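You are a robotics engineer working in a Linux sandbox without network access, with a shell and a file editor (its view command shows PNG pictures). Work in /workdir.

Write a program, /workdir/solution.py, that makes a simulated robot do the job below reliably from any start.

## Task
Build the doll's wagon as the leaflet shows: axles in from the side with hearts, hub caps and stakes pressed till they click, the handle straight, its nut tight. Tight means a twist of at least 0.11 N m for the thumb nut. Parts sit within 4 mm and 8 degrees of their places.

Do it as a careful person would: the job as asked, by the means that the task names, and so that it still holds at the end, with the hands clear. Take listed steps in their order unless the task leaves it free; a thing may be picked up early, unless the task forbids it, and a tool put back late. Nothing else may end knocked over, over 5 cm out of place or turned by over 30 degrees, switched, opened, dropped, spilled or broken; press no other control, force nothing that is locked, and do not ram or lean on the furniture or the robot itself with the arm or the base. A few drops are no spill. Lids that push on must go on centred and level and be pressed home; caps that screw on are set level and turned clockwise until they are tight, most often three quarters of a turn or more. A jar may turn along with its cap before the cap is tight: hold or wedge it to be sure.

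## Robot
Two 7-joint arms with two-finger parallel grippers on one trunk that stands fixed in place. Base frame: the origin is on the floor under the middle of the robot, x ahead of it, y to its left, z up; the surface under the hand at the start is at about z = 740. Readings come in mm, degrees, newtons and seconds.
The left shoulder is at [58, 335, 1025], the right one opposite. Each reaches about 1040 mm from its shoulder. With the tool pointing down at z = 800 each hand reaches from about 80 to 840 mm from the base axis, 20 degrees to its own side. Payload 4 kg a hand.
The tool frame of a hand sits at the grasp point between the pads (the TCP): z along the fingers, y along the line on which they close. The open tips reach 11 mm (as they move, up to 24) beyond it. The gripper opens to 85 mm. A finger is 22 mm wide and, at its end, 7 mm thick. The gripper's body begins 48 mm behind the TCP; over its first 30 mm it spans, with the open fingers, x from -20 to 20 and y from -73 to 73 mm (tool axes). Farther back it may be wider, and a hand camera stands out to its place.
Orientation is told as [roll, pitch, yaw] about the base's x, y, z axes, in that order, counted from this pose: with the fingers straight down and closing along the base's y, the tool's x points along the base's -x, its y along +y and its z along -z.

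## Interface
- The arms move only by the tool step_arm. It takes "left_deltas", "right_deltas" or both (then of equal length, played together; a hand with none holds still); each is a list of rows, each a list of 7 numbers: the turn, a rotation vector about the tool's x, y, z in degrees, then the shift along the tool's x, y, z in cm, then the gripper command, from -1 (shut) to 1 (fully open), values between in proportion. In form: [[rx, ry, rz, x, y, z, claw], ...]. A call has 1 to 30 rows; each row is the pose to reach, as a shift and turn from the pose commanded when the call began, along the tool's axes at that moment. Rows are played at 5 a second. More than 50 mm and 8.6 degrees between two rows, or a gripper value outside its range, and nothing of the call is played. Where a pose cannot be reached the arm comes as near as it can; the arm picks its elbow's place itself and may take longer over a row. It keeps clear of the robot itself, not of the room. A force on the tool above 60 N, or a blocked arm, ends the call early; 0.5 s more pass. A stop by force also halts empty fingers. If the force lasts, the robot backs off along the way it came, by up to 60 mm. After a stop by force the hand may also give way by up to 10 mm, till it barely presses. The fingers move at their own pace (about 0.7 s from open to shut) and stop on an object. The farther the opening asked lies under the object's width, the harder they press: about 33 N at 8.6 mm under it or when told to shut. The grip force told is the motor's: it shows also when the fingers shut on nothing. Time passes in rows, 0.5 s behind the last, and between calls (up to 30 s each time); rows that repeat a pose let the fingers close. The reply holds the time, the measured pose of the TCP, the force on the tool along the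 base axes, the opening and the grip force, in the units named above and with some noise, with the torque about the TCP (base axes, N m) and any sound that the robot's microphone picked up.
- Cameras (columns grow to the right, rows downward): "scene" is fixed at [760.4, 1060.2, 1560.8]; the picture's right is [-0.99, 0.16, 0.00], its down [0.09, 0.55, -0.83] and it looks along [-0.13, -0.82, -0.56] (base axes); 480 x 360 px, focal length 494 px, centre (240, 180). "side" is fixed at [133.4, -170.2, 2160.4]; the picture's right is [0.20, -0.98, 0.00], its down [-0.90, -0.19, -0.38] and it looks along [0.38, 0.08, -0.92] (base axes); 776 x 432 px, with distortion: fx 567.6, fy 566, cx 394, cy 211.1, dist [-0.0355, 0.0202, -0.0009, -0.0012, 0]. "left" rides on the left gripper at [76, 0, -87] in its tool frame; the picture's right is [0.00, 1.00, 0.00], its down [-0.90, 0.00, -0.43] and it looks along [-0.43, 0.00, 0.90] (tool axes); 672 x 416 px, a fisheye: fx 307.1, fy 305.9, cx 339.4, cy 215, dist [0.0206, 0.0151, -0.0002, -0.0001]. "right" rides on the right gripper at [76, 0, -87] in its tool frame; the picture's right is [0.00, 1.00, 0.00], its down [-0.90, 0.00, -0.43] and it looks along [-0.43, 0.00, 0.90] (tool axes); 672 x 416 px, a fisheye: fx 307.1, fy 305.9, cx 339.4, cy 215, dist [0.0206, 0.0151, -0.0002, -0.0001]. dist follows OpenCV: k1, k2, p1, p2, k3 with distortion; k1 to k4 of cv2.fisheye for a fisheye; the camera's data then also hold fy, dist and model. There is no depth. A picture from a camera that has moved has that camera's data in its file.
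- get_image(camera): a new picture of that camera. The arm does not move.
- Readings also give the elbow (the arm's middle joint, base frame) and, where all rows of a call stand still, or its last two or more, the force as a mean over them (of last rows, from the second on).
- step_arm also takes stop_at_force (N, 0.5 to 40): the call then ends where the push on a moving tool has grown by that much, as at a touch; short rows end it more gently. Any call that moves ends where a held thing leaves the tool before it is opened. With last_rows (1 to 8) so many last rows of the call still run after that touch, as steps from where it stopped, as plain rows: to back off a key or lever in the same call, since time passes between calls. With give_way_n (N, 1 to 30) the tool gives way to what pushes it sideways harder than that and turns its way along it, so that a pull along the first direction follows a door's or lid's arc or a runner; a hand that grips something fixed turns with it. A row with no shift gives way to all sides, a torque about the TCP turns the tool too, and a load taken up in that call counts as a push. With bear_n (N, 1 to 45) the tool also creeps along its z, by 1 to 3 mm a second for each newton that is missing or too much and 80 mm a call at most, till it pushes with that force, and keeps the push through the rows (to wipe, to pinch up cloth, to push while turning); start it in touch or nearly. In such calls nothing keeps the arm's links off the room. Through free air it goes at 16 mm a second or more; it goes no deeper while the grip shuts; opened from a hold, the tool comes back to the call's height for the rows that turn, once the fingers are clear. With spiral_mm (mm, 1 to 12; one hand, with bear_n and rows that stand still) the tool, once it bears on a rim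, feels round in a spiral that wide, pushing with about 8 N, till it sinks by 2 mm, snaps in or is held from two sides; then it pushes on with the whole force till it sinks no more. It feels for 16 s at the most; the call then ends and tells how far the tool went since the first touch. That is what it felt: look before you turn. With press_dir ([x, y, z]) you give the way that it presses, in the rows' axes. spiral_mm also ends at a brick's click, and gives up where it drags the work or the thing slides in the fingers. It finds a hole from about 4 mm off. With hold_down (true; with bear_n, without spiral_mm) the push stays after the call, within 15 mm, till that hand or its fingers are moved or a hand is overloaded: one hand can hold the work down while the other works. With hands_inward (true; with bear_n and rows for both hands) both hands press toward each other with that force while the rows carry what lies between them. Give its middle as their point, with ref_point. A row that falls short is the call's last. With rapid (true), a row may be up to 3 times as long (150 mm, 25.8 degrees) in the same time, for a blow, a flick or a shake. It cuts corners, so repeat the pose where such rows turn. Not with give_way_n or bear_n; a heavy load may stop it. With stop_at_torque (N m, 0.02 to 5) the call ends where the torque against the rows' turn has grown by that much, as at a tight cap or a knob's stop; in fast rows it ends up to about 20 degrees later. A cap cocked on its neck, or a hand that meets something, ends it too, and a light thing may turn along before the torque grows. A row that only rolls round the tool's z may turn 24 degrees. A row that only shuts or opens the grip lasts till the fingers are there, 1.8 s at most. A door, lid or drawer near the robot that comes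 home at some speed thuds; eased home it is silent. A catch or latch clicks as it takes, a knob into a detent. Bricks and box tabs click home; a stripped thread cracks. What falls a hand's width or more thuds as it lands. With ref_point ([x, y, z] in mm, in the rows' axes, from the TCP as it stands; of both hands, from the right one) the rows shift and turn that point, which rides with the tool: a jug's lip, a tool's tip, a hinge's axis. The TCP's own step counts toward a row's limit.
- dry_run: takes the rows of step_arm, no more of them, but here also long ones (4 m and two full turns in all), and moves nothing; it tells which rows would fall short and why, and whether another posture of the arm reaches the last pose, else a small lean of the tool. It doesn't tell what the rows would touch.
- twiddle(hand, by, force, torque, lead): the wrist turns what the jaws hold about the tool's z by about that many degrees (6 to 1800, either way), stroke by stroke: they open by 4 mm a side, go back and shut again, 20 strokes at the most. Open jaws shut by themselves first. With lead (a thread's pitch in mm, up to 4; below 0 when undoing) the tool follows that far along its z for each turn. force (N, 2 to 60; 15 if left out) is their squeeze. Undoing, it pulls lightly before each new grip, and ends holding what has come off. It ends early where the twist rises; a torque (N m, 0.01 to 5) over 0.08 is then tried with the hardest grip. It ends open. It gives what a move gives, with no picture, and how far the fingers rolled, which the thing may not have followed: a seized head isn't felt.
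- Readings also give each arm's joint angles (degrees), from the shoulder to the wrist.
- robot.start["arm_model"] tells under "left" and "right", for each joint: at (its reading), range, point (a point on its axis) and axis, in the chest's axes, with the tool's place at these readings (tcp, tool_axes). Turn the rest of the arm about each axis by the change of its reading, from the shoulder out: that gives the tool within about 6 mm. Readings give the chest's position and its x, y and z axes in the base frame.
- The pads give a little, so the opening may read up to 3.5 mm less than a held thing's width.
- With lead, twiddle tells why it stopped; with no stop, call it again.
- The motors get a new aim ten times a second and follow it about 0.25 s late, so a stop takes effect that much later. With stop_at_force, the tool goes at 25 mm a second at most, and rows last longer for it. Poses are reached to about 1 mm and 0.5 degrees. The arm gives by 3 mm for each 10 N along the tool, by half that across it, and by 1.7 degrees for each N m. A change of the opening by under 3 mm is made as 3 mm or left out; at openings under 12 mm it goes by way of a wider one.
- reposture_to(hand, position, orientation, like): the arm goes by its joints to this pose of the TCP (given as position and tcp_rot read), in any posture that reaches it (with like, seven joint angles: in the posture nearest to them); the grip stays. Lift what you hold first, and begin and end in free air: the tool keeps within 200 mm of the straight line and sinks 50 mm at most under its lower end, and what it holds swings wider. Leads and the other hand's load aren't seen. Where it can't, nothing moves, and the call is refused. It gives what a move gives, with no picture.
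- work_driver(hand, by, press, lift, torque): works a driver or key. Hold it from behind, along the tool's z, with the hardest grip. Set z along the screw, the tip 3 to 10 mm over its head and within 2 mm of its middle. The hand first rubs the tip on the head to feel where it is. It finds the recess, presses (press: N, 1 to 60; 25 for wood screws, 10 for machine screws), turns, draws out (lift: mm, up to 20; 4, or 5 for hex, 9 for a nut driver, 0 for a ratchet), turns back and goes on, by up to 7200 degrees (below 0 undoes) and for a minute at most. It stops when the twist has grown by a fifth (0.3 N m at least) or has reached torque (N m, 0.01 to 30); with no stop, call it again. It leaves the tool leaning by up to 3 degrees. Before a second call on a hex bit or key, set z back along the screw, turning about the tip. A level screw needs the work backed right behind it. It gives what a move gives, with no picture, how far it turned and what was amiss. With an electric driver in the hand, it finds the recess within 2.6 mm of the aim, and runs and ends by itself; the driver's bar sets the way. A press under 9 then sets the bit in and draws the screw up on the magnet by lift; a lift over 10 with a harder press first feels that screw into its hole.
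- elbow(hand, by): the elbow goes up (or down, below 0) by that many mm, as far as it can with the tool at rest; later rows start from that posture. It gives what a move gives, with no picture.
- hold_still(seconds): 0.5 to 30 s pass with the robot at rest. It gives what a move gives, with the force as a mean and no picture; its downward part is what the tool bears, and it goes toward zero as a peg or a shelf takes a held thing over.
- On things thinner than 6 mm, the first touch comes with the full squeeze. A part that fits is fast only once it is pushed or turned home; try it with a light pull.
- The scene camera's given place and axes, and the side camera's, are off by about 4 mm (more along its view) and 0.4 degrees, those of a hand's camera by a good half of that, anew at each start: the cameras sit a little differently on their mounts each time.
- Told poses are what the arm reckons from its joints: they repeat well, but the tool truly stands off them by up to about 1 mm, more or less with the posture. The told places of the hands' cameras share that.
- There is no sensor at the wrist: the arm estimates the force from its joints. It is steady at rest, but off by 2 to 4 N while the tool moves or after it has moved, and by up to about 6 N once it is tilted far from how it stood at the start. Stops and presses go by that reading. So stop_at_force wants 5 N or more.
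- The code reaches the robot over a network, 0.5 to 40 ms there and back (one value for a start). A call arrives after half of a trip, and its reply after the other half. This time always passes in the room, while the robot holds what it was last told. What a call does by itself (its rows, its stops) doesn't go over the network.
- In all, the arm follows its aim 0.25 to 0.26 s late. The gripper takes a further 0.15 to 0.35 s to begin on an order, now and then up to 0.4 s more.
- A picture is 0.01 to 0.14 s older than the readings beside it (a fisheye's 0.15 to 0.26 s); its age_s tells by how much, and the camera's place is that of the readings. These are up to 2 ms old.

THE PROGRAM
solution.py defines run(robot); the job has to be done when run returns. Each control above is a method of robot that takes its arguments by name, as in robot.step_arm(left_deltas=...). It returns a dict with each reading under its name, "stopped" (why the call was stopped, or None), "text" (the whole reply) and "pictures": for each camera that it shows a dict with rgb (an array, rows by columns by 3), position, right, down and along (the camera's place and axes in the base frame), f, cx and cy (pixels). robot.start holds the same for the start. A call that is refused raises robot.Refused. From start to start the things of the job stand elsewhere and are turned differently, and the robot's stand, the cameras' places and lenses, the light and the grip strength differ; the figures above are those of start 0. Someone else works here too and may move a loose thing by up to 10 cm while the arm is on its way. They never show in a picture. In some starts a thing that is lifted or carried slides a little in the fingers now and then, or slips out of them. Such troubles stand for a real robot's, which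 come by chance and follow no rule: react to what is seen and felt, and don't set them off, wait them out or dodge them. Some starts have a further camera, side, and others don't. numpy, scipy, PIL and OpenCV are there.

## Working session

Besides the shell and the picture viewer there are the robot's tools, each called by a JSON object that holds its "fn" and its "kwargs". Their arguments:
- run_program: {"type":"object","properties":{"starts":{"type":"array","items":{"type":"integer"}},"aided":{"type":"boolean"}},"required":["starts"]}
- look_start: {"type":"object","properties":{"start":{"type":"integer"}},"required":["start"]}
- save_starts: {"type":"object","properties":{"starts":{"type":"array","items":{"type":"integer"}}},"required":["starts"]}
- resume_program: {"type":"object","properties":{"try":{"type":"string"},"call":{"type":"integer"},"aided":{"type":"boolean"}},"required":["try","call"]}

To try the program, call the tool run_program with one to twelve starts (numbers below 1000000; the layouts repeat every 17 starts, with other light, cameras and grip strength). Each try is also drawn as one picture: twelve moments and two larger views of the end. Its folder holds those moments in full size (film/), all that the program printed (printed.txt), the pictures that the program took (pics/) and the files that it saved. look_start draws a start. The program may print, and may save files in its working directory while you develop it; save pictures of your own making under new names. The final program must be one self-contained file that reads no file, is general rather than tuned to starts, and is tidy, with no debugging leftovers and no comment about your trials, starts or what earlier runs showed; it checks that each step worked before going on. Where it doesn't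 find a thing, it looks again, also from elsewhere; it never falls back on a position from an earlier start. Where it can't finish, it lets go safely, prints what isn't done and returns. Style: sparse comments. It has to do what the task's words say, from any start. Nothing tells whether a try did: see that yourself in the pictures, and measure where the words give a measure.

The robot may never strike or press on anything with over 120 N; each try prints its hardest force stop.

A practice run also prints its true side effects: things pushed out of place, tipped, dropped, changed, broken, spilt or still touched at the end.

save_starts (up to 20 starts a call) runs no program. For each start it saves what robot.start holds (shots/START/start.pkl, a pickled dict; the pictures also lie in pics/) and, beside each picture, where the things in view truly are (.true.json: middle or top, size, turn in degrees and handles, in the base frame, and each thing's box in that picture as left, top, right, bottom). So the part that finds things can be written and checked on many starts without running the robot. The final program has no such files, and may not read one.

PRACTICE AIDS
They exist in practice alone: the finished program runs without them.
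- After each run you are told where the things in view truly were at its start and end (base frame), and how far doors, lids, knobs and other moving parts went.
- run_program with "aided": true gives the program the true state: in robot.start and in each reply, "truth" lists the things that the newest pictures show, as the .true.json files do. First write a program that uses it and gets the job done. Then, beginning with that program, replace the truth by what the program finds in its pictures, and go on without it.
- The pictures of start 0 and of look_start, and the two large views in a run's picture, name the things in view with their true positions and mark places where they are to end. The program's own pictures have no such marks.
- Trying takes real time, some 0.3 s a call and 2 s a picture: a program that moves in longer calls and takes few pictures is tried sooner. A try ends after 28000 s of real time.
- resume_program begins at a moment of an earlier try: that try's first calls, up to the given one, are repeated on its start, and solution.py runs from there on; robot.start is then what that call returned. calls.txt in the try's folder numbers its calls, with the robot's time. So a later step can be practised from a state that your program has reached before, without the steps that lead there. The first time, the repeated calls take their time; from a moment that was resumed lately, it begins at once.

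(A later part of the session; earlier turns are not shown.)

View /workdir/v/s0_right.png

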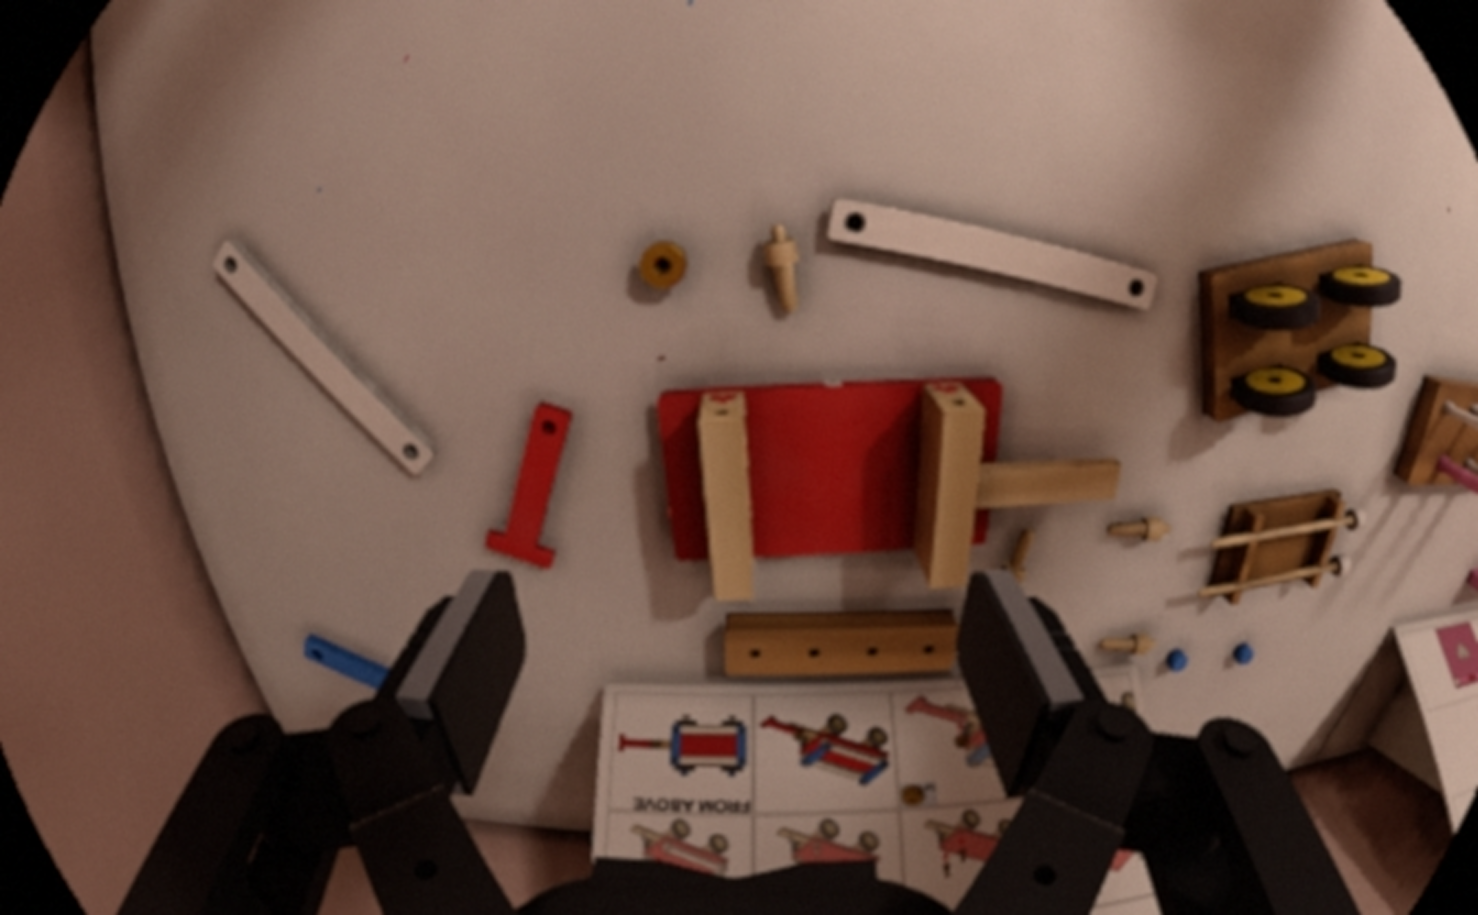

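View /workdir/v/s0_side.png

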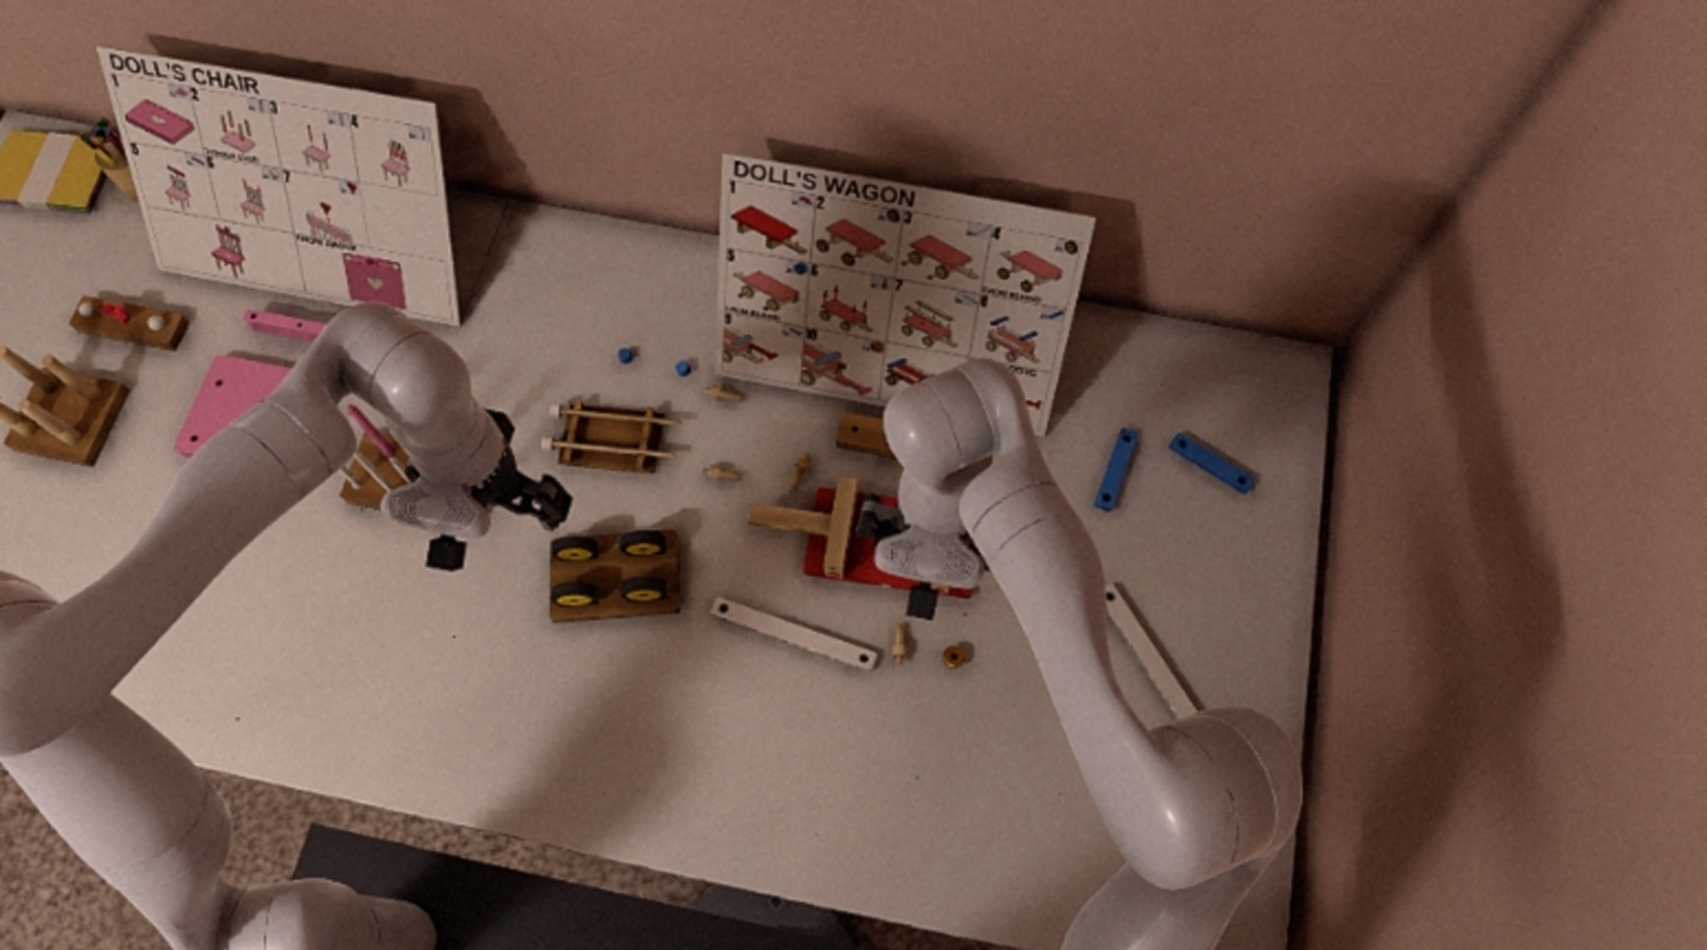

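```bash
cd /workdir; python3 -c "
import cv2, numpy as np
for k in range(3):
    ims=[]
    for s in range(6*k,6*k+6):
        if s>16: ims.append(np.zeros_like(ims[0])); continue
        im=cv2.imread(f'shots/{s}/pics/000_side.png'); im=cv2.resize(im,(776,432)); cv2.putText(im,str(s),(10,30),0,1,(0,255,0),2); ims.append(im)
    cv2.imwrite(f'v/side_{k}.png',np.vstack([np.hstack(ims[i:i+2]) for i in (0,2,4)]))
"
python3 - <<'E'
import json,glob,pickle
for s in range(17):
    seen={}
    for f in glob.glob(f'/workdir/shots/{s}/pics/*.true.json'):
        for t in json.load(open(f))['things']:
            seen[(t['name'],tuple(t['centre']))]=t
    d=pickle.load(open(f'/workdir/shots/{s}/start.pkl','rb'))
    print('---',s,d['left_position'],d['right_position'],d['chest position'], {c:p['rgb'].shape for c,p in d['pictures'].items()})
    for k,t in sorted(seen.items()):
        print('  ',t['name'],t['centre'],t['size'],t['yaw'],t['tilt'],t['foot_top_z'],{a:b for a,b in t.items() if a not in('name','centre','size','yaw','tilt','foot_top_z','box')})
E
```

```text
--- 0 [477.0, 260.3, 1023.4] [520.7, -154.3, 1019.8] [-0.1, -0.2, 1024.7] {'scene': (360, 480, 3), 'right': (416, 672, 3), 'left': (416, 672, 3), 'side': (432, 776, 3)}
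   corner stake [495.0, -133.0, 748.0] [17.0, 17.0, 48.0] -82.0 98 [734.0, 761.0] {}
   corner stake [659.0, 120.0, 748.0] [17.0, 17.0, 48.0] -23.0 98 [734.0, 761.0] {}
   doll wagon body [614.0, -65.0, 768.0] [272.0, 110.0, 56.0] 93.0 180 [740.0, 796.0] {}
   hub cap [789.0, 204.0, 746.0] [18.0, 18.0, 13.0] 96.0 0 [740.0, 753.0] {}
   hub cap [792.0, 281.0, 746.0] [18.0, 18.0, 13.0] -40.0 0 [740.0, 753.0] {}
   long side rail [481.0, -10.0, 745.0] [200.0, 22.0, 10.0] 82.0 0 [740.0, 750.0] {}
   long side rail [535.0, -422.0, 745.0] [200.0, 22.0, 10.0] 41.0 0 [740.0, 750.0] {}
   short end rail [764.0, -351.0, 745.0] [110.0, 22.0, 10.0] 170.0 0 [740.0, 750.0] {}
   short end rail [796.0, -465.0, 745.0] [110.0, 22.0, 10.0] 66.0 0 [740.0, 750.0] {}
   wagon axle [657.0, 260.0, 761.0] [18.0, 18.0, 163.0] -174.0 90 [750.0, 772.0] {}
   wagon axle [701.0, 264.0, 761.0] [18.0, 18.0, 163.0] -174.0 90 [750.0, 772.0] {}
   wagon handle [627.0, -285.0, 744.0] [112.0, 48.0, 9.0] -21.0 0 [740.0, 749.0] {}
   wagon wheel [468.0, 244.0, 774.0] [56.0, 56.0, 14.0] -74.0 90 [744.0, 803.0] {}
   wagon wheel [491.0, 168.0, 774.0] [56.0, 56.0, 14.0] -74.0 90 [744.0, 803.0] {}
   wagon wheel [522.0, 260.0, 774.0] [56.0, 56.0, 14.0] -74.0 90 [744.0, 803.0] {}
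   wagon wheel [544.0, 183.0, 774.0] [56.0, 56.0, 14.0] -74.0 90 [744.0, 803.0] {}
--- 1 [434.4, 150.7, 1074.7] [432.3, -155.9, 1079.2] [-0.1, 0.2, 1024.9] {'scene': (360, 480, 3), 'right': (416, 672, 3), 'left': (416, 672, 3), 'side': (432, 776, 3)}
   corner stake [674.0, -160.0, 748.0] [17.0, 17.0, 48.0] -121.0 98 [734.0, 761.0] {}
   corner stake [698.0, -251.0, 748.0] [17.0, 17.0, 48.0] 141.0 98 [734.0, 761.0] {}
   doll wagon body [597.0, 20.0, 768.0] [272.0, 110.0, 56.0] 89.0 180 [740.0, 796.0] {}
   hub cap [691.0, -6.0, 746.0] [18.0, 18.0, 13.0] -49.0 0 [740.0, 753.0] {}
   hub cap [805.0, 355.0, 746.0] [18.0, 18.0, 13.0] -117.0 0 [740.0, 753.0] {}
   long side rail [583.0, -206.0, 745.0] [200.0, 22.0, 10.0] -164.0 0 [740.0, 750.0] {}
   long side rail [637.0, -397.0, 745.0] [200.0, 22.0, 10.0] 87.0 0 [740.0, 750.0] {}
   short end rail [476.0, -309.0, 745.0] [110.0, 22.0, 10.0] -179.0 0 [740.0, 750.0] {}
   short end rail [755.0, -287.0, 745.0] [110.0, 22.0, 10.0] -91.0 0 [740.0, 750.0] {}
   wagon axle [670.0, 280.0, 761.0] [18.0, 18.0, 163.0] 145.0 90 [750.0, 772.0] {}
   wagon axle [706.0, 255.0, 761.0] [18.0, 18.0, 163.0] 145.0 90 [750.0, 772.0] {}
   wagon handle [870.0, -280.0, 744.0] [112.0, 48.0, 9.0] 64.0 0 [740.0, 749.0] {}
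   wagon wheel [490.0, 409.0, 774.0] [56.0, 56.0, 14.0] -79.0 90 [744.0, 803.0] {}
   wagon wheel [506.0, 331.0, 774.0] [56.0, 56.0, 14.0] -79.0 90 [744.0, 803.0] {}
   wagon wheel [545.0, 420.0, 774.0] [56.0, 56.0, 14.0] -79.0 90 [744.0, 803.0] {}
   wagon wheel [560.0, 342.0, 774.0] [56.0, 56.0, 14.0] -79.0 90 [744.0, 803.0] {}
--- 2 [434.3, 151.6, 1085.9] [431.6, -159.0, 1054.0] [-0.1, 0.0, 1024.8] {'scene': (360, 480, 3), 'right': (416, 672, 3), 'left': (416, 672, 3), 'side': (432, 776, 3)}
   corner stake [542.0, -177.0, 748.0] [17.0, 17.0, 48.0] -93.0 98 [734.0, 761.0] {}
   corner stake [760.0, 328.0, 748.0] [17.0, 17.0, 48.0] 153.0 98 [734.0, 761.0] {}
   doll wagon body [644.0, 26.0, 768.0] [272.0, 110.0, 56.0] 86.0 180 [740.0, 796.0] {}
   hub cap [610.0, -199.0, 746.0] [18.0, 18.0, 13.0] 157.0 0 [740.0, 753.0] {}
   hub cap [763.0, 109.0, 746.0] [18.0, 18.0, 13.0] -143.0 0 [740.0, 753.0] {}
   long side rail [534.0, -416.0, 745.0] [200.0, 22.0, 10.0] 56.0 0 [740.0, 750.0] {}
   long side rail [583.0, -295.0, 745.0] [200.0, 22.0, 10.0] -1.0 0 [740.0, 750.0] {}
   short end rail [743.0, -356.0, 745.0] [110.0, 22.0, 10.0] -113.0 0 [740.0, 750.0] {}
   short end rail [749.0, -216.0, 745.0] [110.0, 22.0, 10.0] -95.0 0 [740.0, 750.0] {}
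   wagon axle [674.0, 298.0, 761.0] [18.0, 18.0, 163.0] -180.0 90 [750.0, 772.0] {}
   wagon axle [718.0, 298.0, 761.0] [18.0, 18.0, 163.0] -180.0 90 [750.0, 772.0] {}
   wagon handle [500.0, -13.0, 744.0] [112.0, 48.0, 9.0] -111.0 0 [740.0, 749.0] {}
   wagon wheel [562.0, 221.0, 774.0] [56.0, 56.0, 14.0] -90.0 90 [744.0, 803.0] {}
   wagon wheel [562.0, 301.0, 774.0] [56.0, 56.0, 14.0] -90.0 90 [744.0, 803.0] {}
   wagon wheel [618.0, 221.0, 774.0] [56.0, 56.0, 14.0] -90.0 90 [744.0, 803.0] {}
   wagon wheel [618.0, 301.0, 774.0] [56.0, 56.0, 14.0] -90.0 90 [744.0, 803.0] {}
--- 3 [549.5, 300.7, 988.3] [448.9, -99.9, 1070.9] [-0.2, 0.1, 1024.7] {'scene': (360, 480, 3), 'right': (416, 672, 3), 'left': (416, 672, 3), 'side': (432, 776, 3)}
   corner stake [438.0, 179.0, 748.0] [17.0, 17.0, 48.0] 131.0 98 [734.0, 761.0] {}
   corner stake [691.0, 228.0, 748.0] [17.0, 17.0, 48.0] -6.0 98 [734.0, 761.0] {}
   doll wagon body [605.0, 49.0, 768.0] [272.0, 110.0, 56.0] 90.0 180 [740.0, 796.0] {}
   hub cap [506.0, 198.0, 746.0] [18.0, 18.0, 13.0] -82.0 0 [740.0, 753.0] {}
   hub cap [689.0, 163.0, 746.0] [18.0, 18.0, 13.0] -18.0 0 [740.0, 753.0] {}
   long side rail [540.0, -224.0, 745.0] [200.0, 22.0, 10.0] 8.0 0 [740.0, 750.0] {}
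   long side rail [554.0, -300.0, 745.0] [200.0, 22.0, 10.0] 178.0 0 [740.0, 750.0] {}
   short end rail [651.0, -372.0, 745.0] [110.0, 22.0, 10.0] -147.0 0 [740.0, 750.0] {}
   short end rail [706.0, -192.0, 745.0] [110.0, 22.0, 10.0] 61.0 0 [740.0, 750.0] {}
   wagon axle [700.0, 371.0, 761.0] [18.0, 18.0, 163.0] -175.0 90 [750.0, 772.0] {}
   wagon axle [744.0, 375.0, 761.0] [18.0, 18.0, 163.0] -175.0 90 [750.0, 772.0] {}
   wagon handle [416.0, 49.0, 744.0] [112.0, 48.0, 9.0] 28.0 0 [740.0, 749.0] {}
   wagon wheel [484.0, 320.0, 774.0] [56.0, 56.0, 14.0] -103.0 90 [744.0, 803.0] {}
   wagon wheel [501.0, 398.0, 774.0] [56.0, 56.0, 14.0] -103.0 90 [744.0, 803.0] {}
   wagon wheel [538.0, 308.0, 774.0] [56.0, 56.0, 14.0] -103.0 90 [744.0, 803.0] {}
   wagon wheel [556.0, 386.0, 774.0] [56.0, 56.0, 14.0] -103.0 90 [744.0, 803.0] {}
--- 4 [434.6, 149.4, 1092.8] [472.4, -268.2, 1092.8] [0.2, 0.1, 1024.9] {'scene': (360, 480, 3), 'right': (416, 672, 3), 'left': (416, 672, 3), 'side': (432, 776, 3)}
   corner stake [467.0, -144.0, 752.0] [17.0, 17.0, 48.0] -4.0 112 [734.0, 770.0] {}
   corner stake [752.0, 130.0, 748.0] [17.0, 17.0, 48.0] 15.0 98 [734.0, 761.0] {}
   doll wagon body [598.0, -77.0, 768.0] [272.0, 110.0, 56.0] 90.0 180 [740.0, 796.0] {}
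   hub cap [436.0, 75.0, 746.0] [18.0, 18.0, 13.0] -166.0 0 [740.0, 753.0] {}
   hub cap [588.0, 122.0, 746.0] [18.0, 18.0, 13.0] -61.0 0 [740.0, 753.0] {}
   long side rail [578.0, -317.0, 745.0] [200.0, 22.0, 10.0] 9.0 0 [740.0, 750.0] {}
   long side rail [591.0, -526.0, 745.0] [200.0, 22.0, 10.0] 29.0 0 [740.0, 750.0] {}
   short end rail [738.0, -322.0, 745.0] [110.0, 22.0, 10.0] -97.0 0 [740.0, 750.0] {}
   short end rail [797.0, -365.0, 745.0] [110.0, 22.0, 10.0] -82.0 0 [740.0, 750.0] {}
   wagon axle [729.0, 286.0, 761.0] [18.0, 18.0, 163.0] 166.0 90 [750.0, 772.0] {}
   wagon axle [772.0, 275.0, 761.0] [18.0, 18.0, 163.0] 166.0 90 [750.0, 772.0] {}
   wagon handle [439.0, -148.0, 744.0] [112.0, 48.0, 9.0] 125.0 0 [740.0, 749.0] {}
   wagon wheel [466.0, 310.0, 774.0] [56.0, 56.0, 14.0] -66.0 90 [744.0, 803.0] {}
   wagon wheel [499.0, 237.0, 774.0] [56.0, 56.0, 14.0] -66.0 90 [744.0, 803.0] {}
   wagon wheel [517.0, 333.0, 774.0] [56.0, 56.0, 14.0] -66.0 90 [744.0, 803.0] {}
   wagon wheel [550.0, 260.0, 774.0] [56.0, 56.0, 14.0] -66.0 90 [744.0, 803.0] {}
--- 5 [513.6, 179.2, 1005.8] [512.2, -182.4, 1034.6] [0.1, 0.0, 1024.9] {'scene': (360, 480, 3), 'right': (416, 672, 3), 'left': (416, 672, 3), 'side': (432, 776, 3)}
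   corner stake [491.0, 85.0, 748.0] [17.0, 17.0, 48.0] -146.0 98 [734.0, 761.0] {}
   corner stake [506.0, -283.0, 748.0] [17.0, 17.0, 48.0] 35.0 98 [734.0, 761.0] {}
   doll wagon body [605.0, -51.0, 768.0] [272.0, 110.0, 56.0] 90.0 180 [740.0, 796.0] {}
   hub cap [342.0, 69.0, 746.0] [18.0, 18.0, 13.0] 155.0 0 [740.0, 753.0] {}
   hub cap [612.0, 120.0, 746.0] [18.0, 18.0, 13.0] -139.0 0 [740.0, 753.0] {}
   long side rail [602.0, -350.0, 745.0] [200.0, 22.0, 10.0] -3.0 0 [740.0, 750.0] {}
   long side rail [608.0, -462.0, 745.0] [200.0, 22.0, 10.0] -148.0 0 [740.0, 750.0] {}
   short end rail [467.0, -173.0, 745.0] [110.0, 22.0, 10.0] -138.0 0 [740.0, 750.0] {}
   short end rail [809.0, -360.0, 745.0] [110.0, 22.0, 10.0] 2.0 0 [740.0, 750.0] {}
   wagon axle [749.0, 267.0, 761.0] [18.0, 18.0, 163.0] -178.0 90 [750.0, 772.0] {}
   wagon axle [793.0, 268.0, 761.0] [18.0, 18.0, 163.0] -178.0 90 [750.0, 772.0] {}
   wagon handle [657.0, -232.0, 744.0] [112.0, 48.0, 9.0] -4.0 0 [740.0, 749.0] {}
   wagon wheel [487.0, 293.0, 774.0] [56.0, 56.0, 14.0] -84.0 90 [744.0, 803.0] {}
   wagon wheel [495.0, 214.0, 774.0] [56.0, 56.0, 14.0] -84.0 90 [744.0, 803.0] {}
   wagon wheel [543.0, 299.0, 774.0] [56.0, 56.0, 14.0] -84.0 90 [744.0, 803.0] {}
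   wagon wheel [550.0, 219.0, 774.0] [56.0, 56.0, 14.0] -84.0 90 [744.0, 803.0] {}
--- 6 [511.9, 183.0, 1021.9] [457.9, -292.7, 1065.0] [0.1, -0.1, 1024.8] {'scene': (360, 480, 3), 'right': (416, 672, 3), 'left': (416, 672, 3), 'side': (432, 776, 3)}
   corner stake [551.0, -402.0, 748.0] [17.0, 17.0, 48.0] 18.0 98 [732.0, 763.0] {}
   corner stake [595.0, 5.0, 748.0] [17.0, 17.0, 48.0] 147.0 98 [734.0, 761.0] {}
   doll wagon body [617.0, -167.0, 768.0] [272.0, 110.0, 56.0] 91.0 180 [740.0, 796.0] {}
   hub cap [662.0, 19.0, 746.0] [18.0, 18.0, 13.0] -62.0 0 [740.0, 753.0] {}
   hub cap [803.0, 171.0, 746.0] [18.0, 18.0, 13.0] -102.0 0 [740.0, 753.0] {}
   long side rail [431.0, -368.0, 745.0] [200.0, 22.0, 10.0] -12.0 0 [740.0, 750.0] {}
   long side rail [447.0, -506.0, 745.0] [200.0, 22.0, 10.0] 143.0 0 [740.0, 750.0] {}
   short end rail [733.0, -552.0, 745.0] [110.0, 22.0, 10.0] -117.0 0 [740.0, 750.0] {}
   short end rail [766.0, -437.0, 745.0] [110.0, 22.0, 10.0] -164.0 0 [740.0, 750.0] {}
   wagon axle [694.0, 229.0, 761.0] [18.0, 18.0, 163.0] 157.0 90 [750.0, 772.0] {}
   wagon axle [734.0, 212.0, 761.0] [18.0, 18.0, 163.0] 157.0 90 [750.0, 772.0] {}
   wagon handle [466.0, -62.0, 744.0] [112.0, 48.0, 9.0] 99.0 0 [740.0, 749.0] {}
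   wagon wheel [529.0, 161.0, 774.0] [56.0, 56.0, 14.0] -96.0 90 [744.0, 803.0] {}
   wagon wheel [537.0, 240.0, 774.0] [56.0, 56.0, 14.0] -96.0 90 [744.0, 803.0] {}
   wagon wheel [585.0, 155.0, 774.0] [56.0, 56.0, 14.0] -96.0 90 [744.0, 803.0] {}
   wagon wheel [593.0, 235.0, 774.0] [56.0, 56.0, 14.0] -96.0 90 [744.0, 803.0] {}
--- 7 [532.8, 107.7, 996.6] [478.4, -328.7, 1019.8] [-0.2, -0.1, 1024.9] {'scene': (360, 480, 3), 'right': (416, 672, 3), 'left': (416, 672, 3), 'side': (432, 776, 3)}
   corner stake [497.0, -259.0, 748.0] [17.0, 17.0, 48.0] -80.0 98 [734.0, 761.0] {}
   corner stake [702.0, -2.0, 748.0] [17.0, 17.0, 48.0] -15.0 98 [734.0, 761.0] {}
   doll wagon body [615.0, -187.0, 768.0] [272.0, 110.0, 56.0] 84.0 180 [740.0, 796.0] {}
   hub cap [517.0, -113.0, 746.0] [18.0, 18.0, 13.0] -39.0 0 [740.0, 753.0] {}
   hub cap [737.0, 255.0, 746.0] [18.0, 18.0, 13.0] 3.0 0 [740.0, 753.0] {}
   long side rail [608.0, -408.0, 745.0] [200.0, 22.0, 10.0] -9.0 0 [740.0, 750.0] {}
   long side rail [662.0, -603.0, 745.0] [200.0, 22.0, 10.0] 105.0 0 [740.0, 750.0] {}
   short end rail [745.0, -374.0, 745.0] [110.0, 22.0, 10.0] -95.0 0 [740.0, 750.0] {}
   short end rail [855.0, -483.0, 745.0] [110.0, 22.0, 10.0] 36.0 0 [740.0, 750.0] {}
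   wagon axle [617.0, 181.0, 761.0] [18.0, 18.0, 163.0] 151.0 90 [750.0, 772.0] {}
   wagon axle [655.0, 159.0, 761.0] [18.0, 18.0, 163.0] 151.0 90 [750.0, 772.0] {}
   wagon handle [406.0, -195.0, 744.0] [112.0, 48.0, 9.0] -73.0 0 [740.0, 749.0] {}
   wagon wheel [404.0, 57.0, 774.0] [56.0, 56.0, 14.0] -116.0 90 [744.0, 803.0] {}
   wagon wheel [440.0, 129.0, 774.0] [56.0, 56.0, 14.0] -116.0 90 [744.0, 803.0] {}
   wagon wheel [455.0, 32.0, 774.0] [56.0, 56.0, 14.0] -116.0 90 [744.0, 803.0] {}
   wagon wheel [490.0, 104.0, 774.0] [56.0, 56.0, 14.0] -116.0 90 [744.0, 803.0] {}
--- 8 [510.4, 184.4, 1019.3] [515.0, -312.3, 1010.1] [0.0, -0.2, 1024.9] {'scene': (360, 480, 3), 'right': (416, 672, 3), 'left': (416, 672, 3), 'side': (432, 776, 3)}
   corner stake [483.0, 94.0, 748.0] [17.0, 17.0, 48.0] 139.0 98 [734.0, 761.0] {}
   corner stake [698.0, -221.0, 748.0] [17.0, 17.0, 48.0] 151.0 98 [734.0, 761.0] {}
   doll wagon body [619.0, -58.0, 768.0] [272.0, 110.0, 56.0] 90.0 180 [740.0, 796.0] {}
   hub cap [724.0, 100.0, 746.0] [18.0, 18.0, 13.0] -13.0 0 [740.0, 753.0] {}
   hub cap [755.0, 349.0, 746.0] [18.0, 18.0, 13.0] 111.0 0 [740.0, 753.0] {}
   long side rail [560.0, -390.0, 745.0] [200.0, 22.0, 10.0] 1.0 0 [740.0, 750.0] {}
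   long side rail [568.0, -344.0, 745.0] [200.0, 22.0, 10.0] -4.0 0 [740.0, 750.0] {}
   short end rail [567.0, -463.0, 745.0] [110.0, 22.0, 10.0] -24.0 0 [740.0, 750.0] {}
   short end rail [808.0, -457.0, 745.0] [110.0, 22.0, 10.0] 53.0 0 [740.0, 750.0] {}
   wagon axle [674.0, 248.0, 761.0] [18.0, 18.0, 163.0] -180.0 90 [750.0, 772.0] {}
   wagon axle [718.0, 248.0, 761.0] [18.0, 18.0, 163.0] -180.0 90 [750.0, 772.0] {}
   wagon handle [397.0, -133.0, 744.0] [112.0, 48.0, 9.0] 21.0 0 [740.0, 749.0] {}
   wagon wheel [515.0, 249.0, 774.0] [56.0, 56.0, 14.0] -69.0 90 [744.0, 803.0] {}
   wagon wheel [544.0, 174.0, 774.0] [56.0, 56.0, 14.0] -69.0 90 [744.0, 803.0] {}
   wagon wheel [567.0, 269.0, 774.0] [56.0, 56.0, 14.0] -69.0 90 [744.0, 803.0] {}
   wagon wheel [596.0, 194.0, 774.0] [56.0, 56.0, 14.0] -69.0 90 [744.0, 803.0] {}
--- 9 [532.6, 106.9, 994.5] [518.8, -353.3, 1024.0] [-0.2, 0.1, 1024.8] {'scene': (360, 480, 3), 'right': (416, 672, 3), 'left': (416, 672, 3), 'side': (432, 776, 3)}
   corner stake [690.0, -165.0, 748.0] [17.0, 17.0, 48.0] 90.0 98 [734.0, 761.0] {}
   corner stake [908.0, -387.0, 748.0] [17.0, 17.0, 48.0] 80.0 98 [734.0, 761.0] {}
   doll wagon body [587.0, -76.0, 768.0] [272.0, 110.0, 56.0] 89.0 180 [740.0, 796.0] {}
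   hub cap [420.0, 129.0, 746.0] [18.0, 18.0, 13.0] -39.0 0 [740.0, 753.0] {}
   hub cap [862.0, 179.0, 746.0] [18.0, 18.0, 13.0] -38.0 0 [740.0, 753.0] {}
   long side rail [566.0, -486.0, 745.0] [200.0, 22.0, 10.0] 3.0 0 [740.0, 750.0] {}
   long side rail [595.0, -442.0, 745.0] [200.0, 22.0, 10.0] 0.0 0 [740.0, 750.0] {}
   short end rail [751.0, -363.0, 745.0] [110.0, 22.0, 10.0] -87.0 0 [740.0, 750.0] {}
   short end rail [873.0, -391.0, 745.0] [110.0, 22.0, 10.0] 86.0 0 [740.0, 750.0] {}
   wagon axle [673.0, 170.0, 761.0] [18.0, 18.0, 163.0] -176.0 90 [750.0, 772.0] {}
   wagon axle [717.0, 174.0, 761.0] [18.0, 18.0, 163.0] -176.0 90 [750.0, 772.0] {}
   wagon handle [677.0, -310.0, 744.0] [112.0, 48.0, 9.0] -81.0 0 [740.0, 749.0] {}
   wagon wheel [542.0, 122.0, 774.0] [56.0, 56.0, 14.0] -95.0 90 [744.0, 803.0] {}
   wagon wheel [549.0, 201.0, 774.0] [56.0, 56.0, 14.0] -95.0 90 [744.0, 803.0] {}
   wagon wheel [598.0, 117.0, 774.0] [56.0, 56.0, 14.0] -95.0 90 [744.0, 803.0] {}
   wagon wheel [605.0, 197.0, 774.0] [56.0, 56.0, 14.0] -95.0 90 [744.0, 803.0] {}
--- 10 [438.0, 140.6, 1080.2] [550.7, -300.0, 993.9] [0.0, -0.0, 1024.7] {'scene': (360, 480, 3), 'right': (416, 672, 3), 'left': (416, 672, 3), 'side': (432, 776, 3)}
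   corner stake [462.0, -8.0, 748.0] [17.0, 17.0, 48.0] -136.0 98 [734.0, 761.0] {}
   corner stake [549.0, -340.0, 748.0] [17.0, 17.0, 48.0] -141.0 98 [734.0, 761.0] {}
   doll wagon body [616.0, -53.0, 768.0] [272.0, 110.0, 56.0] 91.0 180 [740.0, 796.0] {}
   hub cap [443.0, 203.0, 746.0] [18.0, 18.0, 13.0] -60.0 0 [740.0, 753.0] {}
   hub cap [807.0, 164.0, 746.0] [18.0, 18.0, 13.0] 170.0 0 [740.0, 753.0] {}
   long side rail [442.0, -483.0, 745.0] [200.0, 22.0, 10.0] 9.0 0 [740.0, 750.0] {}
   long side rail [567.0, -395.0, 745.0] [200.0, 22.0, 10.0] 1.0 0 [740.0, 750.0] {}
   short end rail [647.0, -525.0, 745.0] [110.0, 22.0, 10.0] -124.0 0 [740.0, 750.0] {}
   short end rail [839.0, -437.0, 745.0] [110.0, 22.0, 10.0] -21.0 0 [740.0, 750.0] {}
   wagon axle [656.0, 201.0, 761.0] [18.0, 18.0, 163.0] 165.0 90 [750.0, 772.0] {}
   wagon axle [698.0, 190.0, 761.0] [18.0, 18.0, 163.0] 165.0 90 [750.0, 772.0] {}
   wagon handle [456.0, -235.0, 744.0] [112.0, 48.0, 9.0] -154.0 0 [740.0, 749.0] {}
   wagon wheel [526.0, 277.0, 774.0] [56.0, 56.0, 14.0] -89.0 90 [744.0, 803.0] {}
   wagon wheel [528.0, 197.0, 774.0] [56.0, 56.0, 14.0] -89.0 90 [744.0, 803.0] {}
   wagon wheel [582.0, 278.0, 774.0] [56.0, 56.0, 14.0] -89.0 90 [744.0, 803.0] {}
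   wagon wheel [584.0, 198.0, 774.0] [56.0, 56.0, 14.0] -89.0 90 [744.0, 803.0] {}
--- 11 [527.4, 128.3, 1005.7] [482.8, -249.4, 1009.5] [0.0, -0.1, 1024.9] {'scene': (360, 480, 3), 'right': (416, 672, 3), 'left': (416, 672, 3), 'side': (432, 776, 3)}
   corner stake [642.0, -404.0, 748.0] [17.0, 17.0, 48.0] 158.0 98 [734.0, 761.0] {}
   corner stake [800.0, -403.0, 748.0] [17.0, 17.0, 48.0] -55.0 98 [734.0, 761.0] {}
   doll wagon body [582.0, -157.0, 768.0] [272.0, 110.0, 56.0] 90.0 180 [740.0, 796.0] {}
   hub cap [557.0, 38.0, 746.0] [18.0, 18.0, 13.0] 33.0 0 [740.0, 753.0] {}
   hub cap [676.0, -127.0, 746.0] [18.0, 18.0, 13.0] 39.0 0 [740.0, 753.0] {}
   long side rail [548.0, -533.0, 745.0] [200.0, 22.0, 10.0] -10.0 0 [740.0, 750.0] {}
   long side rail [870.0, -474.0, 745.0] [200.0, 22.0, 10.0] -101.0 0 [740.0, 750.0] {}
   short end rail [691.0, -238.0, 745.0] [110.0, 22.0, 10.0] -82.0 0 [740.0, 750.0] {}
   short end rail [729.0, -388.0, 745.0] [110.0, 22.0, 10.0] -97.0 0 [740.0, 750.0] {}
   wagon axle [692.0, 185.0, 761.0] [18.0, 18.0, 163.0] 168.0 90 [750.0, 772.0] {}
   wagon axle [735.0, 176.0, 761.0] [18.0, 18.0, 163.0] 168.0 90 [750.0, 772.0] {}
   wagon handle [483.0, -398.0, 744.0] [112.0, 48.0, 9.0] -11.0 0 [740.0, 749.0] {}
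   wagon wheel [534.0, 145.0, 774.0] [56.0, 56.0, 14.0] -99.0 90 [744.0, 803.0] {}
   wagon wheel [546.0, 224.0, 774.0] [56.0, 56.0, 14.0] -99.0 90 [744.0, 803.0] {}
   wagon wheel [589.0, 137.0, 774.0] [56.0, 56.0, 14.0] -99.0 90 [744.0, 803.0] {}
   wagon wheel [601.0, 216.0, 774.0] [56.0, 56.0, 14.0] -99.0 90 [744.0, 803.0] {}
--- 12 [531.9, 112.6, 1006.1] [513.2, -360.2, 1026.9] [0.0, 0.0, 1024.8] {'scene': (360, 480, 3), 'right': (416, 672, 3), 'left': (416, 672, 3), 'side': (432, 776, 3)}
   corner stake [795.0, -277.0, 748.0] [17.0, 17.0, 48.0] -28.0 98 [734.0, 761.0] {}
   corner stake [803.0, -25.0, 748.0] [17.0, 17.0, 48.0] 74.0 98 [734.0, 761.0] {}
   doll wagon body [655.0, -101.0, 768.0] [272.0, 110.0, 56.0] 90.0 180 [740.0, 796.0] {}
   hub cap [553.0, -103.0, 746.0] [18.0, 18.0, 13.0] -32.0 0 [740.0, 753.0] {}
   hub cap [762.0, 43.0, 746.0] [18.0, 18.0, 13.0] -166.0 0 [740.0, 753.0] {}
   long side rail [645.0, -387.0, 745.0] [200.0, 22.0, 10.0] 0.0 0 [740.0, 750.0] {}
   long side rail [766.0, -512.0, 745.0] [200.0, 22.0, 10.0] -140.0 0 [740.0, 750.0] {}
   short end rail [541.0, -286.0, 745.0] [110.0, 22.0, 10.0] -105.0 0 [740.0, 750.0] {}
   short end rail [597.0, -536.0, 745.0] [110.0, 22.0, 10.0] 149.0 0 [740.0, 750.0] {}
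   wagon axle [699.0, 207.0, 761.0] [18.0, 18.0, 163.0] -179.0 90 [750.0, 772.0] {}
   wagon axle [743.0, 208.0, 761.0] [18.0, 18.0, 163.0] -179.0 90 [750.0, 772.0] {}
   wagon handle [706.0, -333.0, 744.0] [112.0, 48.0, 9.0] 5.0 0 [740.0, 749.0] {}
   wagon wheel [532.0, 195.0, 774.0] [56.0, 56.0, 14.0] -73.0 90 [744.0, 803.0] {}
   wagon wheel [555.0, 118.0, 774.0] [56.0, 56.0, 14.0] -73.0 90 [744.0, 803.0] {}
   wagon wheel [586.0, 211.0, 774.0] [56.0, 56.0, 14.0] -73.0 90 [744.0, 803.0] {}
   wagon wheel [609.0, 135.0, 774.0] [56.0, 56.0, 14.0] -73.0 90 [744.0, 803.0] {}
--- 13 [448.8, 101.9, 1094.5] [477.8, -258.3, 1032.0] [0.0, 0.0, 1024.8] {'scene': (360, 480, 3), 'right': (416, 672, 3), 'left': (416, 672, 3), 'side': (432, 776, 3)}
   corner stake [488.0, -54.0, 748.0] [17.0, 17.0, 48.0] -93.0 98 [734.0, 761.0] {}
   corner stake [668.0, -313.0, 748.0] [17.0, 17.0, 48.0] 145.0 98 [734.0, 761.0] {}
   doll wagon body [605.0, -65.0, 768.0] [272.0, 110.0, 56.0] 94.0 180 [740.0, 796.0] {}
   hub cap [698.0, -85.0, 746.0] [18.0, 18.0, 13.0] 112.0 0 [740.0, 753.0] {}
   hub cap [742.0, 53.0, 746.0] [18.0, 18.0, 13.0] -69.0 0 [740.0, 753.0] {}
   long side rail [446.0, -196.0, 745.0] [200.0, 22.0, 10.0] 96.0 0 [740.0, 750.0] {}
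   long side rail [458.0, -421.0, 745.0] [200.0, 22.0, 10.0] 135.0 0 [740.0, 750.0] {}
   short end rail [712.0, -293.0, 745.0] [110.0, 22.0, 10.0] -115.0 0 [740.0, 750.0] {}
   short end rail [852.0, -316.0, 745.0] [110.0, 22.0, 10.0] -169.0 0 [740.0, 750.0] {}
   wagon axle [690.0, 294.0, 761.0] [18.0, 18.0, 163.0] 172.0 90 [750.0, 772.0] {}
   wagon axle [734.0, 288.0, 761.0] [18.0, 18.0, 163.0] 172.0 90 [750.0, 772.0] {}
   wagon handle [555.0, -269.0, 744.0] [112.0, 48.0, 9.0] -16.0 0 [740.0, 749.0] {}
   wagon wheel [420.0, 200.0, 774.0] [56.0, 56.0, 14.0] -57.0 90 [744.0, 803.0] {}
   wagon wheel [464.0, 133.0, 774.0] [56.0, 56.0, 14.0] -57.0 90 [744.0, 803.0] {}
   wagon wheel [467.0, 230.0, 774.0] [56.0, 56.0, 14.0] -57.0 90 [744.0, 803.0] {}
   wagon wheel [511.0, 163.0, 774.0] [56.0, 56.0, 14.0] -57.0 90 [744.0, 803.0] {}
--- 14 [472.9, 267.5, 1047.9] [509.2, -189.0, 1024.4] [-0.0, 0.0, 1024.7] {'scene': (360, 480, 3), 'right': (416, 672, 3), 'left': (416, 672, 3), 'side': (432, 776, 3)}
   corner stake [830.0, 315.0, 748.0] [17.0, 17.0, 48.0] 176.0 98 [734.0, 761.0] {}
   corner stake [850.0, 274.0, 748.0] [17.0, 17.0, 48.0] -9.0 98 [734.0, 761.0] {}
   doll wagon body [658.0, -17.0, 768.0] [272.0, 110.0, 56.0] 88.0 180 [740.0, 796.0] {}
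   hub cap [708.0, -209.0, 746.0] [18.0, 18.0, 13.0] 166.0 0 [740.0, 753.0] {}
   hub cap [714.0, 166.0, 746.0] [18.0, 18.0, 13.0] 80.0 0 [740.0, 753.0] {}
   long side rail [532.0, -412.0, 745.0] [200.0, 22.0, 10.0] -13.0 0 [740.0, 750.0] {}
   long side rail [548.0, -257.0, 745.0] [200.0, 22.0, 10.0] -2.0 0 [740.0, 750.0] {}
   short end rail [753.0, -341.0, 745.0] [110.0, 22.0, 10.0] -6.0 0 [740.0, 750.0] {}
   short end rail [870.0, -336.0, 745.0] [110.0, 22.0, 10.0] -106.0 0 [740.0, 750.0] {}
   wagon axle [620.0, 273.0, 761.0] [18.0, 18.0, 163.0] -171.0 90 [750.0, 772.0] {}
   wagon axle [663.0, 280.0, 761.0] [18.0, 18.0, 163.0] -171.0 90 [750.0, 772.0] {}
   wagon handle [462.0, -96.0, 744.0] [112.0, 48.0, 9.0] 1.0 0 [740.0, 749.0] {}
   wagon wheel [455.0, 236.0, 774.0] [56.0, 56.0, 14.0] -76.0 90 [744.0, 803.0] {}
   wagon wheel [474.0, 158.0, 774.0] [56.0, 56.0, 14.0] -76.0 90 [744.0, 803.0] {}
   wagon wheel [509.0, 249.0, 774.0] [56.0, 56.0, 14.0] -76.0 90 [744.0, 803.0] {}
   wagon wheel [528.0, 172.0, 774.0] [56.0, 56.0, 14.0] -76.0 90 [744.0, 803.0] {}
--- 15 [499.4, 215.1, 1012.4] [507.7, -194.5, 1004.7] [0.1, 0.0, 1025.0] {'scene': (360, 480, 3), 'right': (416, 672, 3), 'left': (416, 672, 3), 'side': (432, 776, 3)}
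   corner stake [480.0, -9.0, 748.0] [17.0, 17.0, 48.0] -153.0 98 [733.0, 763.0] {}
   corner stake [577.0, 231.0, 748.0] [17.0, 17.0, 48.0] -84.0 98 [734.0, 761.0] {}
   doll wagon body [643.0, 60.0, 768.0] [272.0, 110.0, 56.0] 95.0 180 [740.0, 796.0] {}
   hub cap [563.0, 249.0, 746.0] [18.0, 18.0, 13.0] -100.0 0 [740.0, 753.0] {}
   hub cap [751.0, 222.0, 746.0] [18.0, 18.0, 13.0] -136.0 0 [740.0, 753.0] {}
   long side rail [450.0, -42.0, 745.0] [200.0, 22.0, 10.0] -25.0 0 [740.0, 750.0] {}
   long side rail [865.0, -311.0, 745.0] [200.0, 22.0, 10.0] -137.0 0 [740.0, 750.0] {}
   short end rail [473.0, -216.0, 745.0] [110.0, 22.0, 10.0] 32.0 0 [740.0, 750.0] {}
   short end rail [670.0, -183.0, 745.0] [110.0, 22.0, 10.0] -167.0 0 [740.0, 750.0] {}
   wagon axle [659.0, 331.0, 761.0] [18.0, 18.0, 163.0] -178.0 90 [750.0, 772.0] {}
   wagon axle [703.0, 332.0, 761.0] [18.0, 18.0, 163.0] -178.0 90 [750.0, 772.0] {}
   wagon handle [450.0, 163.0, 744.0] [112.0, 48.0, 9.0] 132.0 0 [740.0, 749.0] {}
   wagon wheel [505.0, 361.0, 774.0] [56.0, 56.0, 14.0] -107.0 90 [744.0, 803.0] {}
   wagon wheel [528.0, 437.0, 774.0] [56.0, 56.0, 14.0] -107.0 90 [744.0, 803.0] {}
   wagon wheel [559.0, 345.0, 774.0] [56.0, 56.0, 14.0] -107.0 90 [744.0, 803.0] {}
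   wagon wheel [582.0, 421.0, 774.0] [56.0, 56.0, 14.0] -107.0 90 [744.0, 803.0] {}
--- 16 [416.2, 195.7, 1084.2] [403.3, -220.7, 1090.3] [-0.0, -0.1, 1024.7] {'scene': (360, 480, 3), 'right': (416, 672, 3), 'left': (416, 672, 3), 'side': (432, 776, 3)}
   corner stake [480.0, -59.0, 748.0] [17.0, 17.0, 48.0] 85.0 98 [734.0, 761.0] {}
   corner stake [526.0, -300.0, 748.0] [17.0, 17.0, 48.0] -154.0 98 [734.0, 761.0] {}
   doll wagon body [621.0, -39.0, 768.0] [272.0, 110.0, 56.0] 99.0 180 [740.0, 796.0] {}
   hub cap [463.0, -19.0, 746.0] [18.0, 18.0, 13.0] 96.0 0 [740.0, 753.0] {}
   hub cap [817.0, 360.0, 746.0] [18.0, 18.0, 13.0] -169.0 0 [740.0, 753.0] {}
   long side rail [550.0, -477.0, 745.0] [200.0, 22.0, 10.0] -51.0 0 [740.0, 750.0] {}
   long side rail [627.0, -352.0, 745.0] [200.0, 22.0, 10.0] 0.0 0 [740.0, 750.0] {}
   short end rail [742.0, -255.0, 745.0] [110.0, 22.0, 10.0] -101.0 0 [740.0, 750.0] {}
   short end rail [745.0, -492.0, 745.0] [110.0, 22.0, 10.0] -82.0 0 [740.0, 750.0] {}
   wagon axle [644.0, 296.0, 761.0] [18.0, 18.0, 163.0] -179.0 90 [750.0, 772.0] {}
   wagon axle [688.0, 297.0, 761.0] [18.0, 18.0, 163.0] -179.0 90 [750.0, 772.0] {}
   wagon handle [503.0, -267.0, 744.0] [112.0, 48.0, 9.0] 8.0 0 [740.0, 749.0] {}
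   wagon wheel [461.0, 242.0, 774.0] [56.0, 56.0, 14.0] -122.0 90 [744.0, 803.0] {}
   wagon wheel [504.0, 309.0, 774.0] [56.0, 56.0, 14.0] -122.0 90 [744.0, 803.0] {}
   wagon wheel [509.0, 212.0, 774.0] [56.0, 56.0, 14.0] -122.0 90 [744.0, 803.0] {}
   wagon wheel [551.0, 280.0, 774.0] [56.0, 56.0, 14.0] -122.0 90 [744.0, 803.0] {}
```

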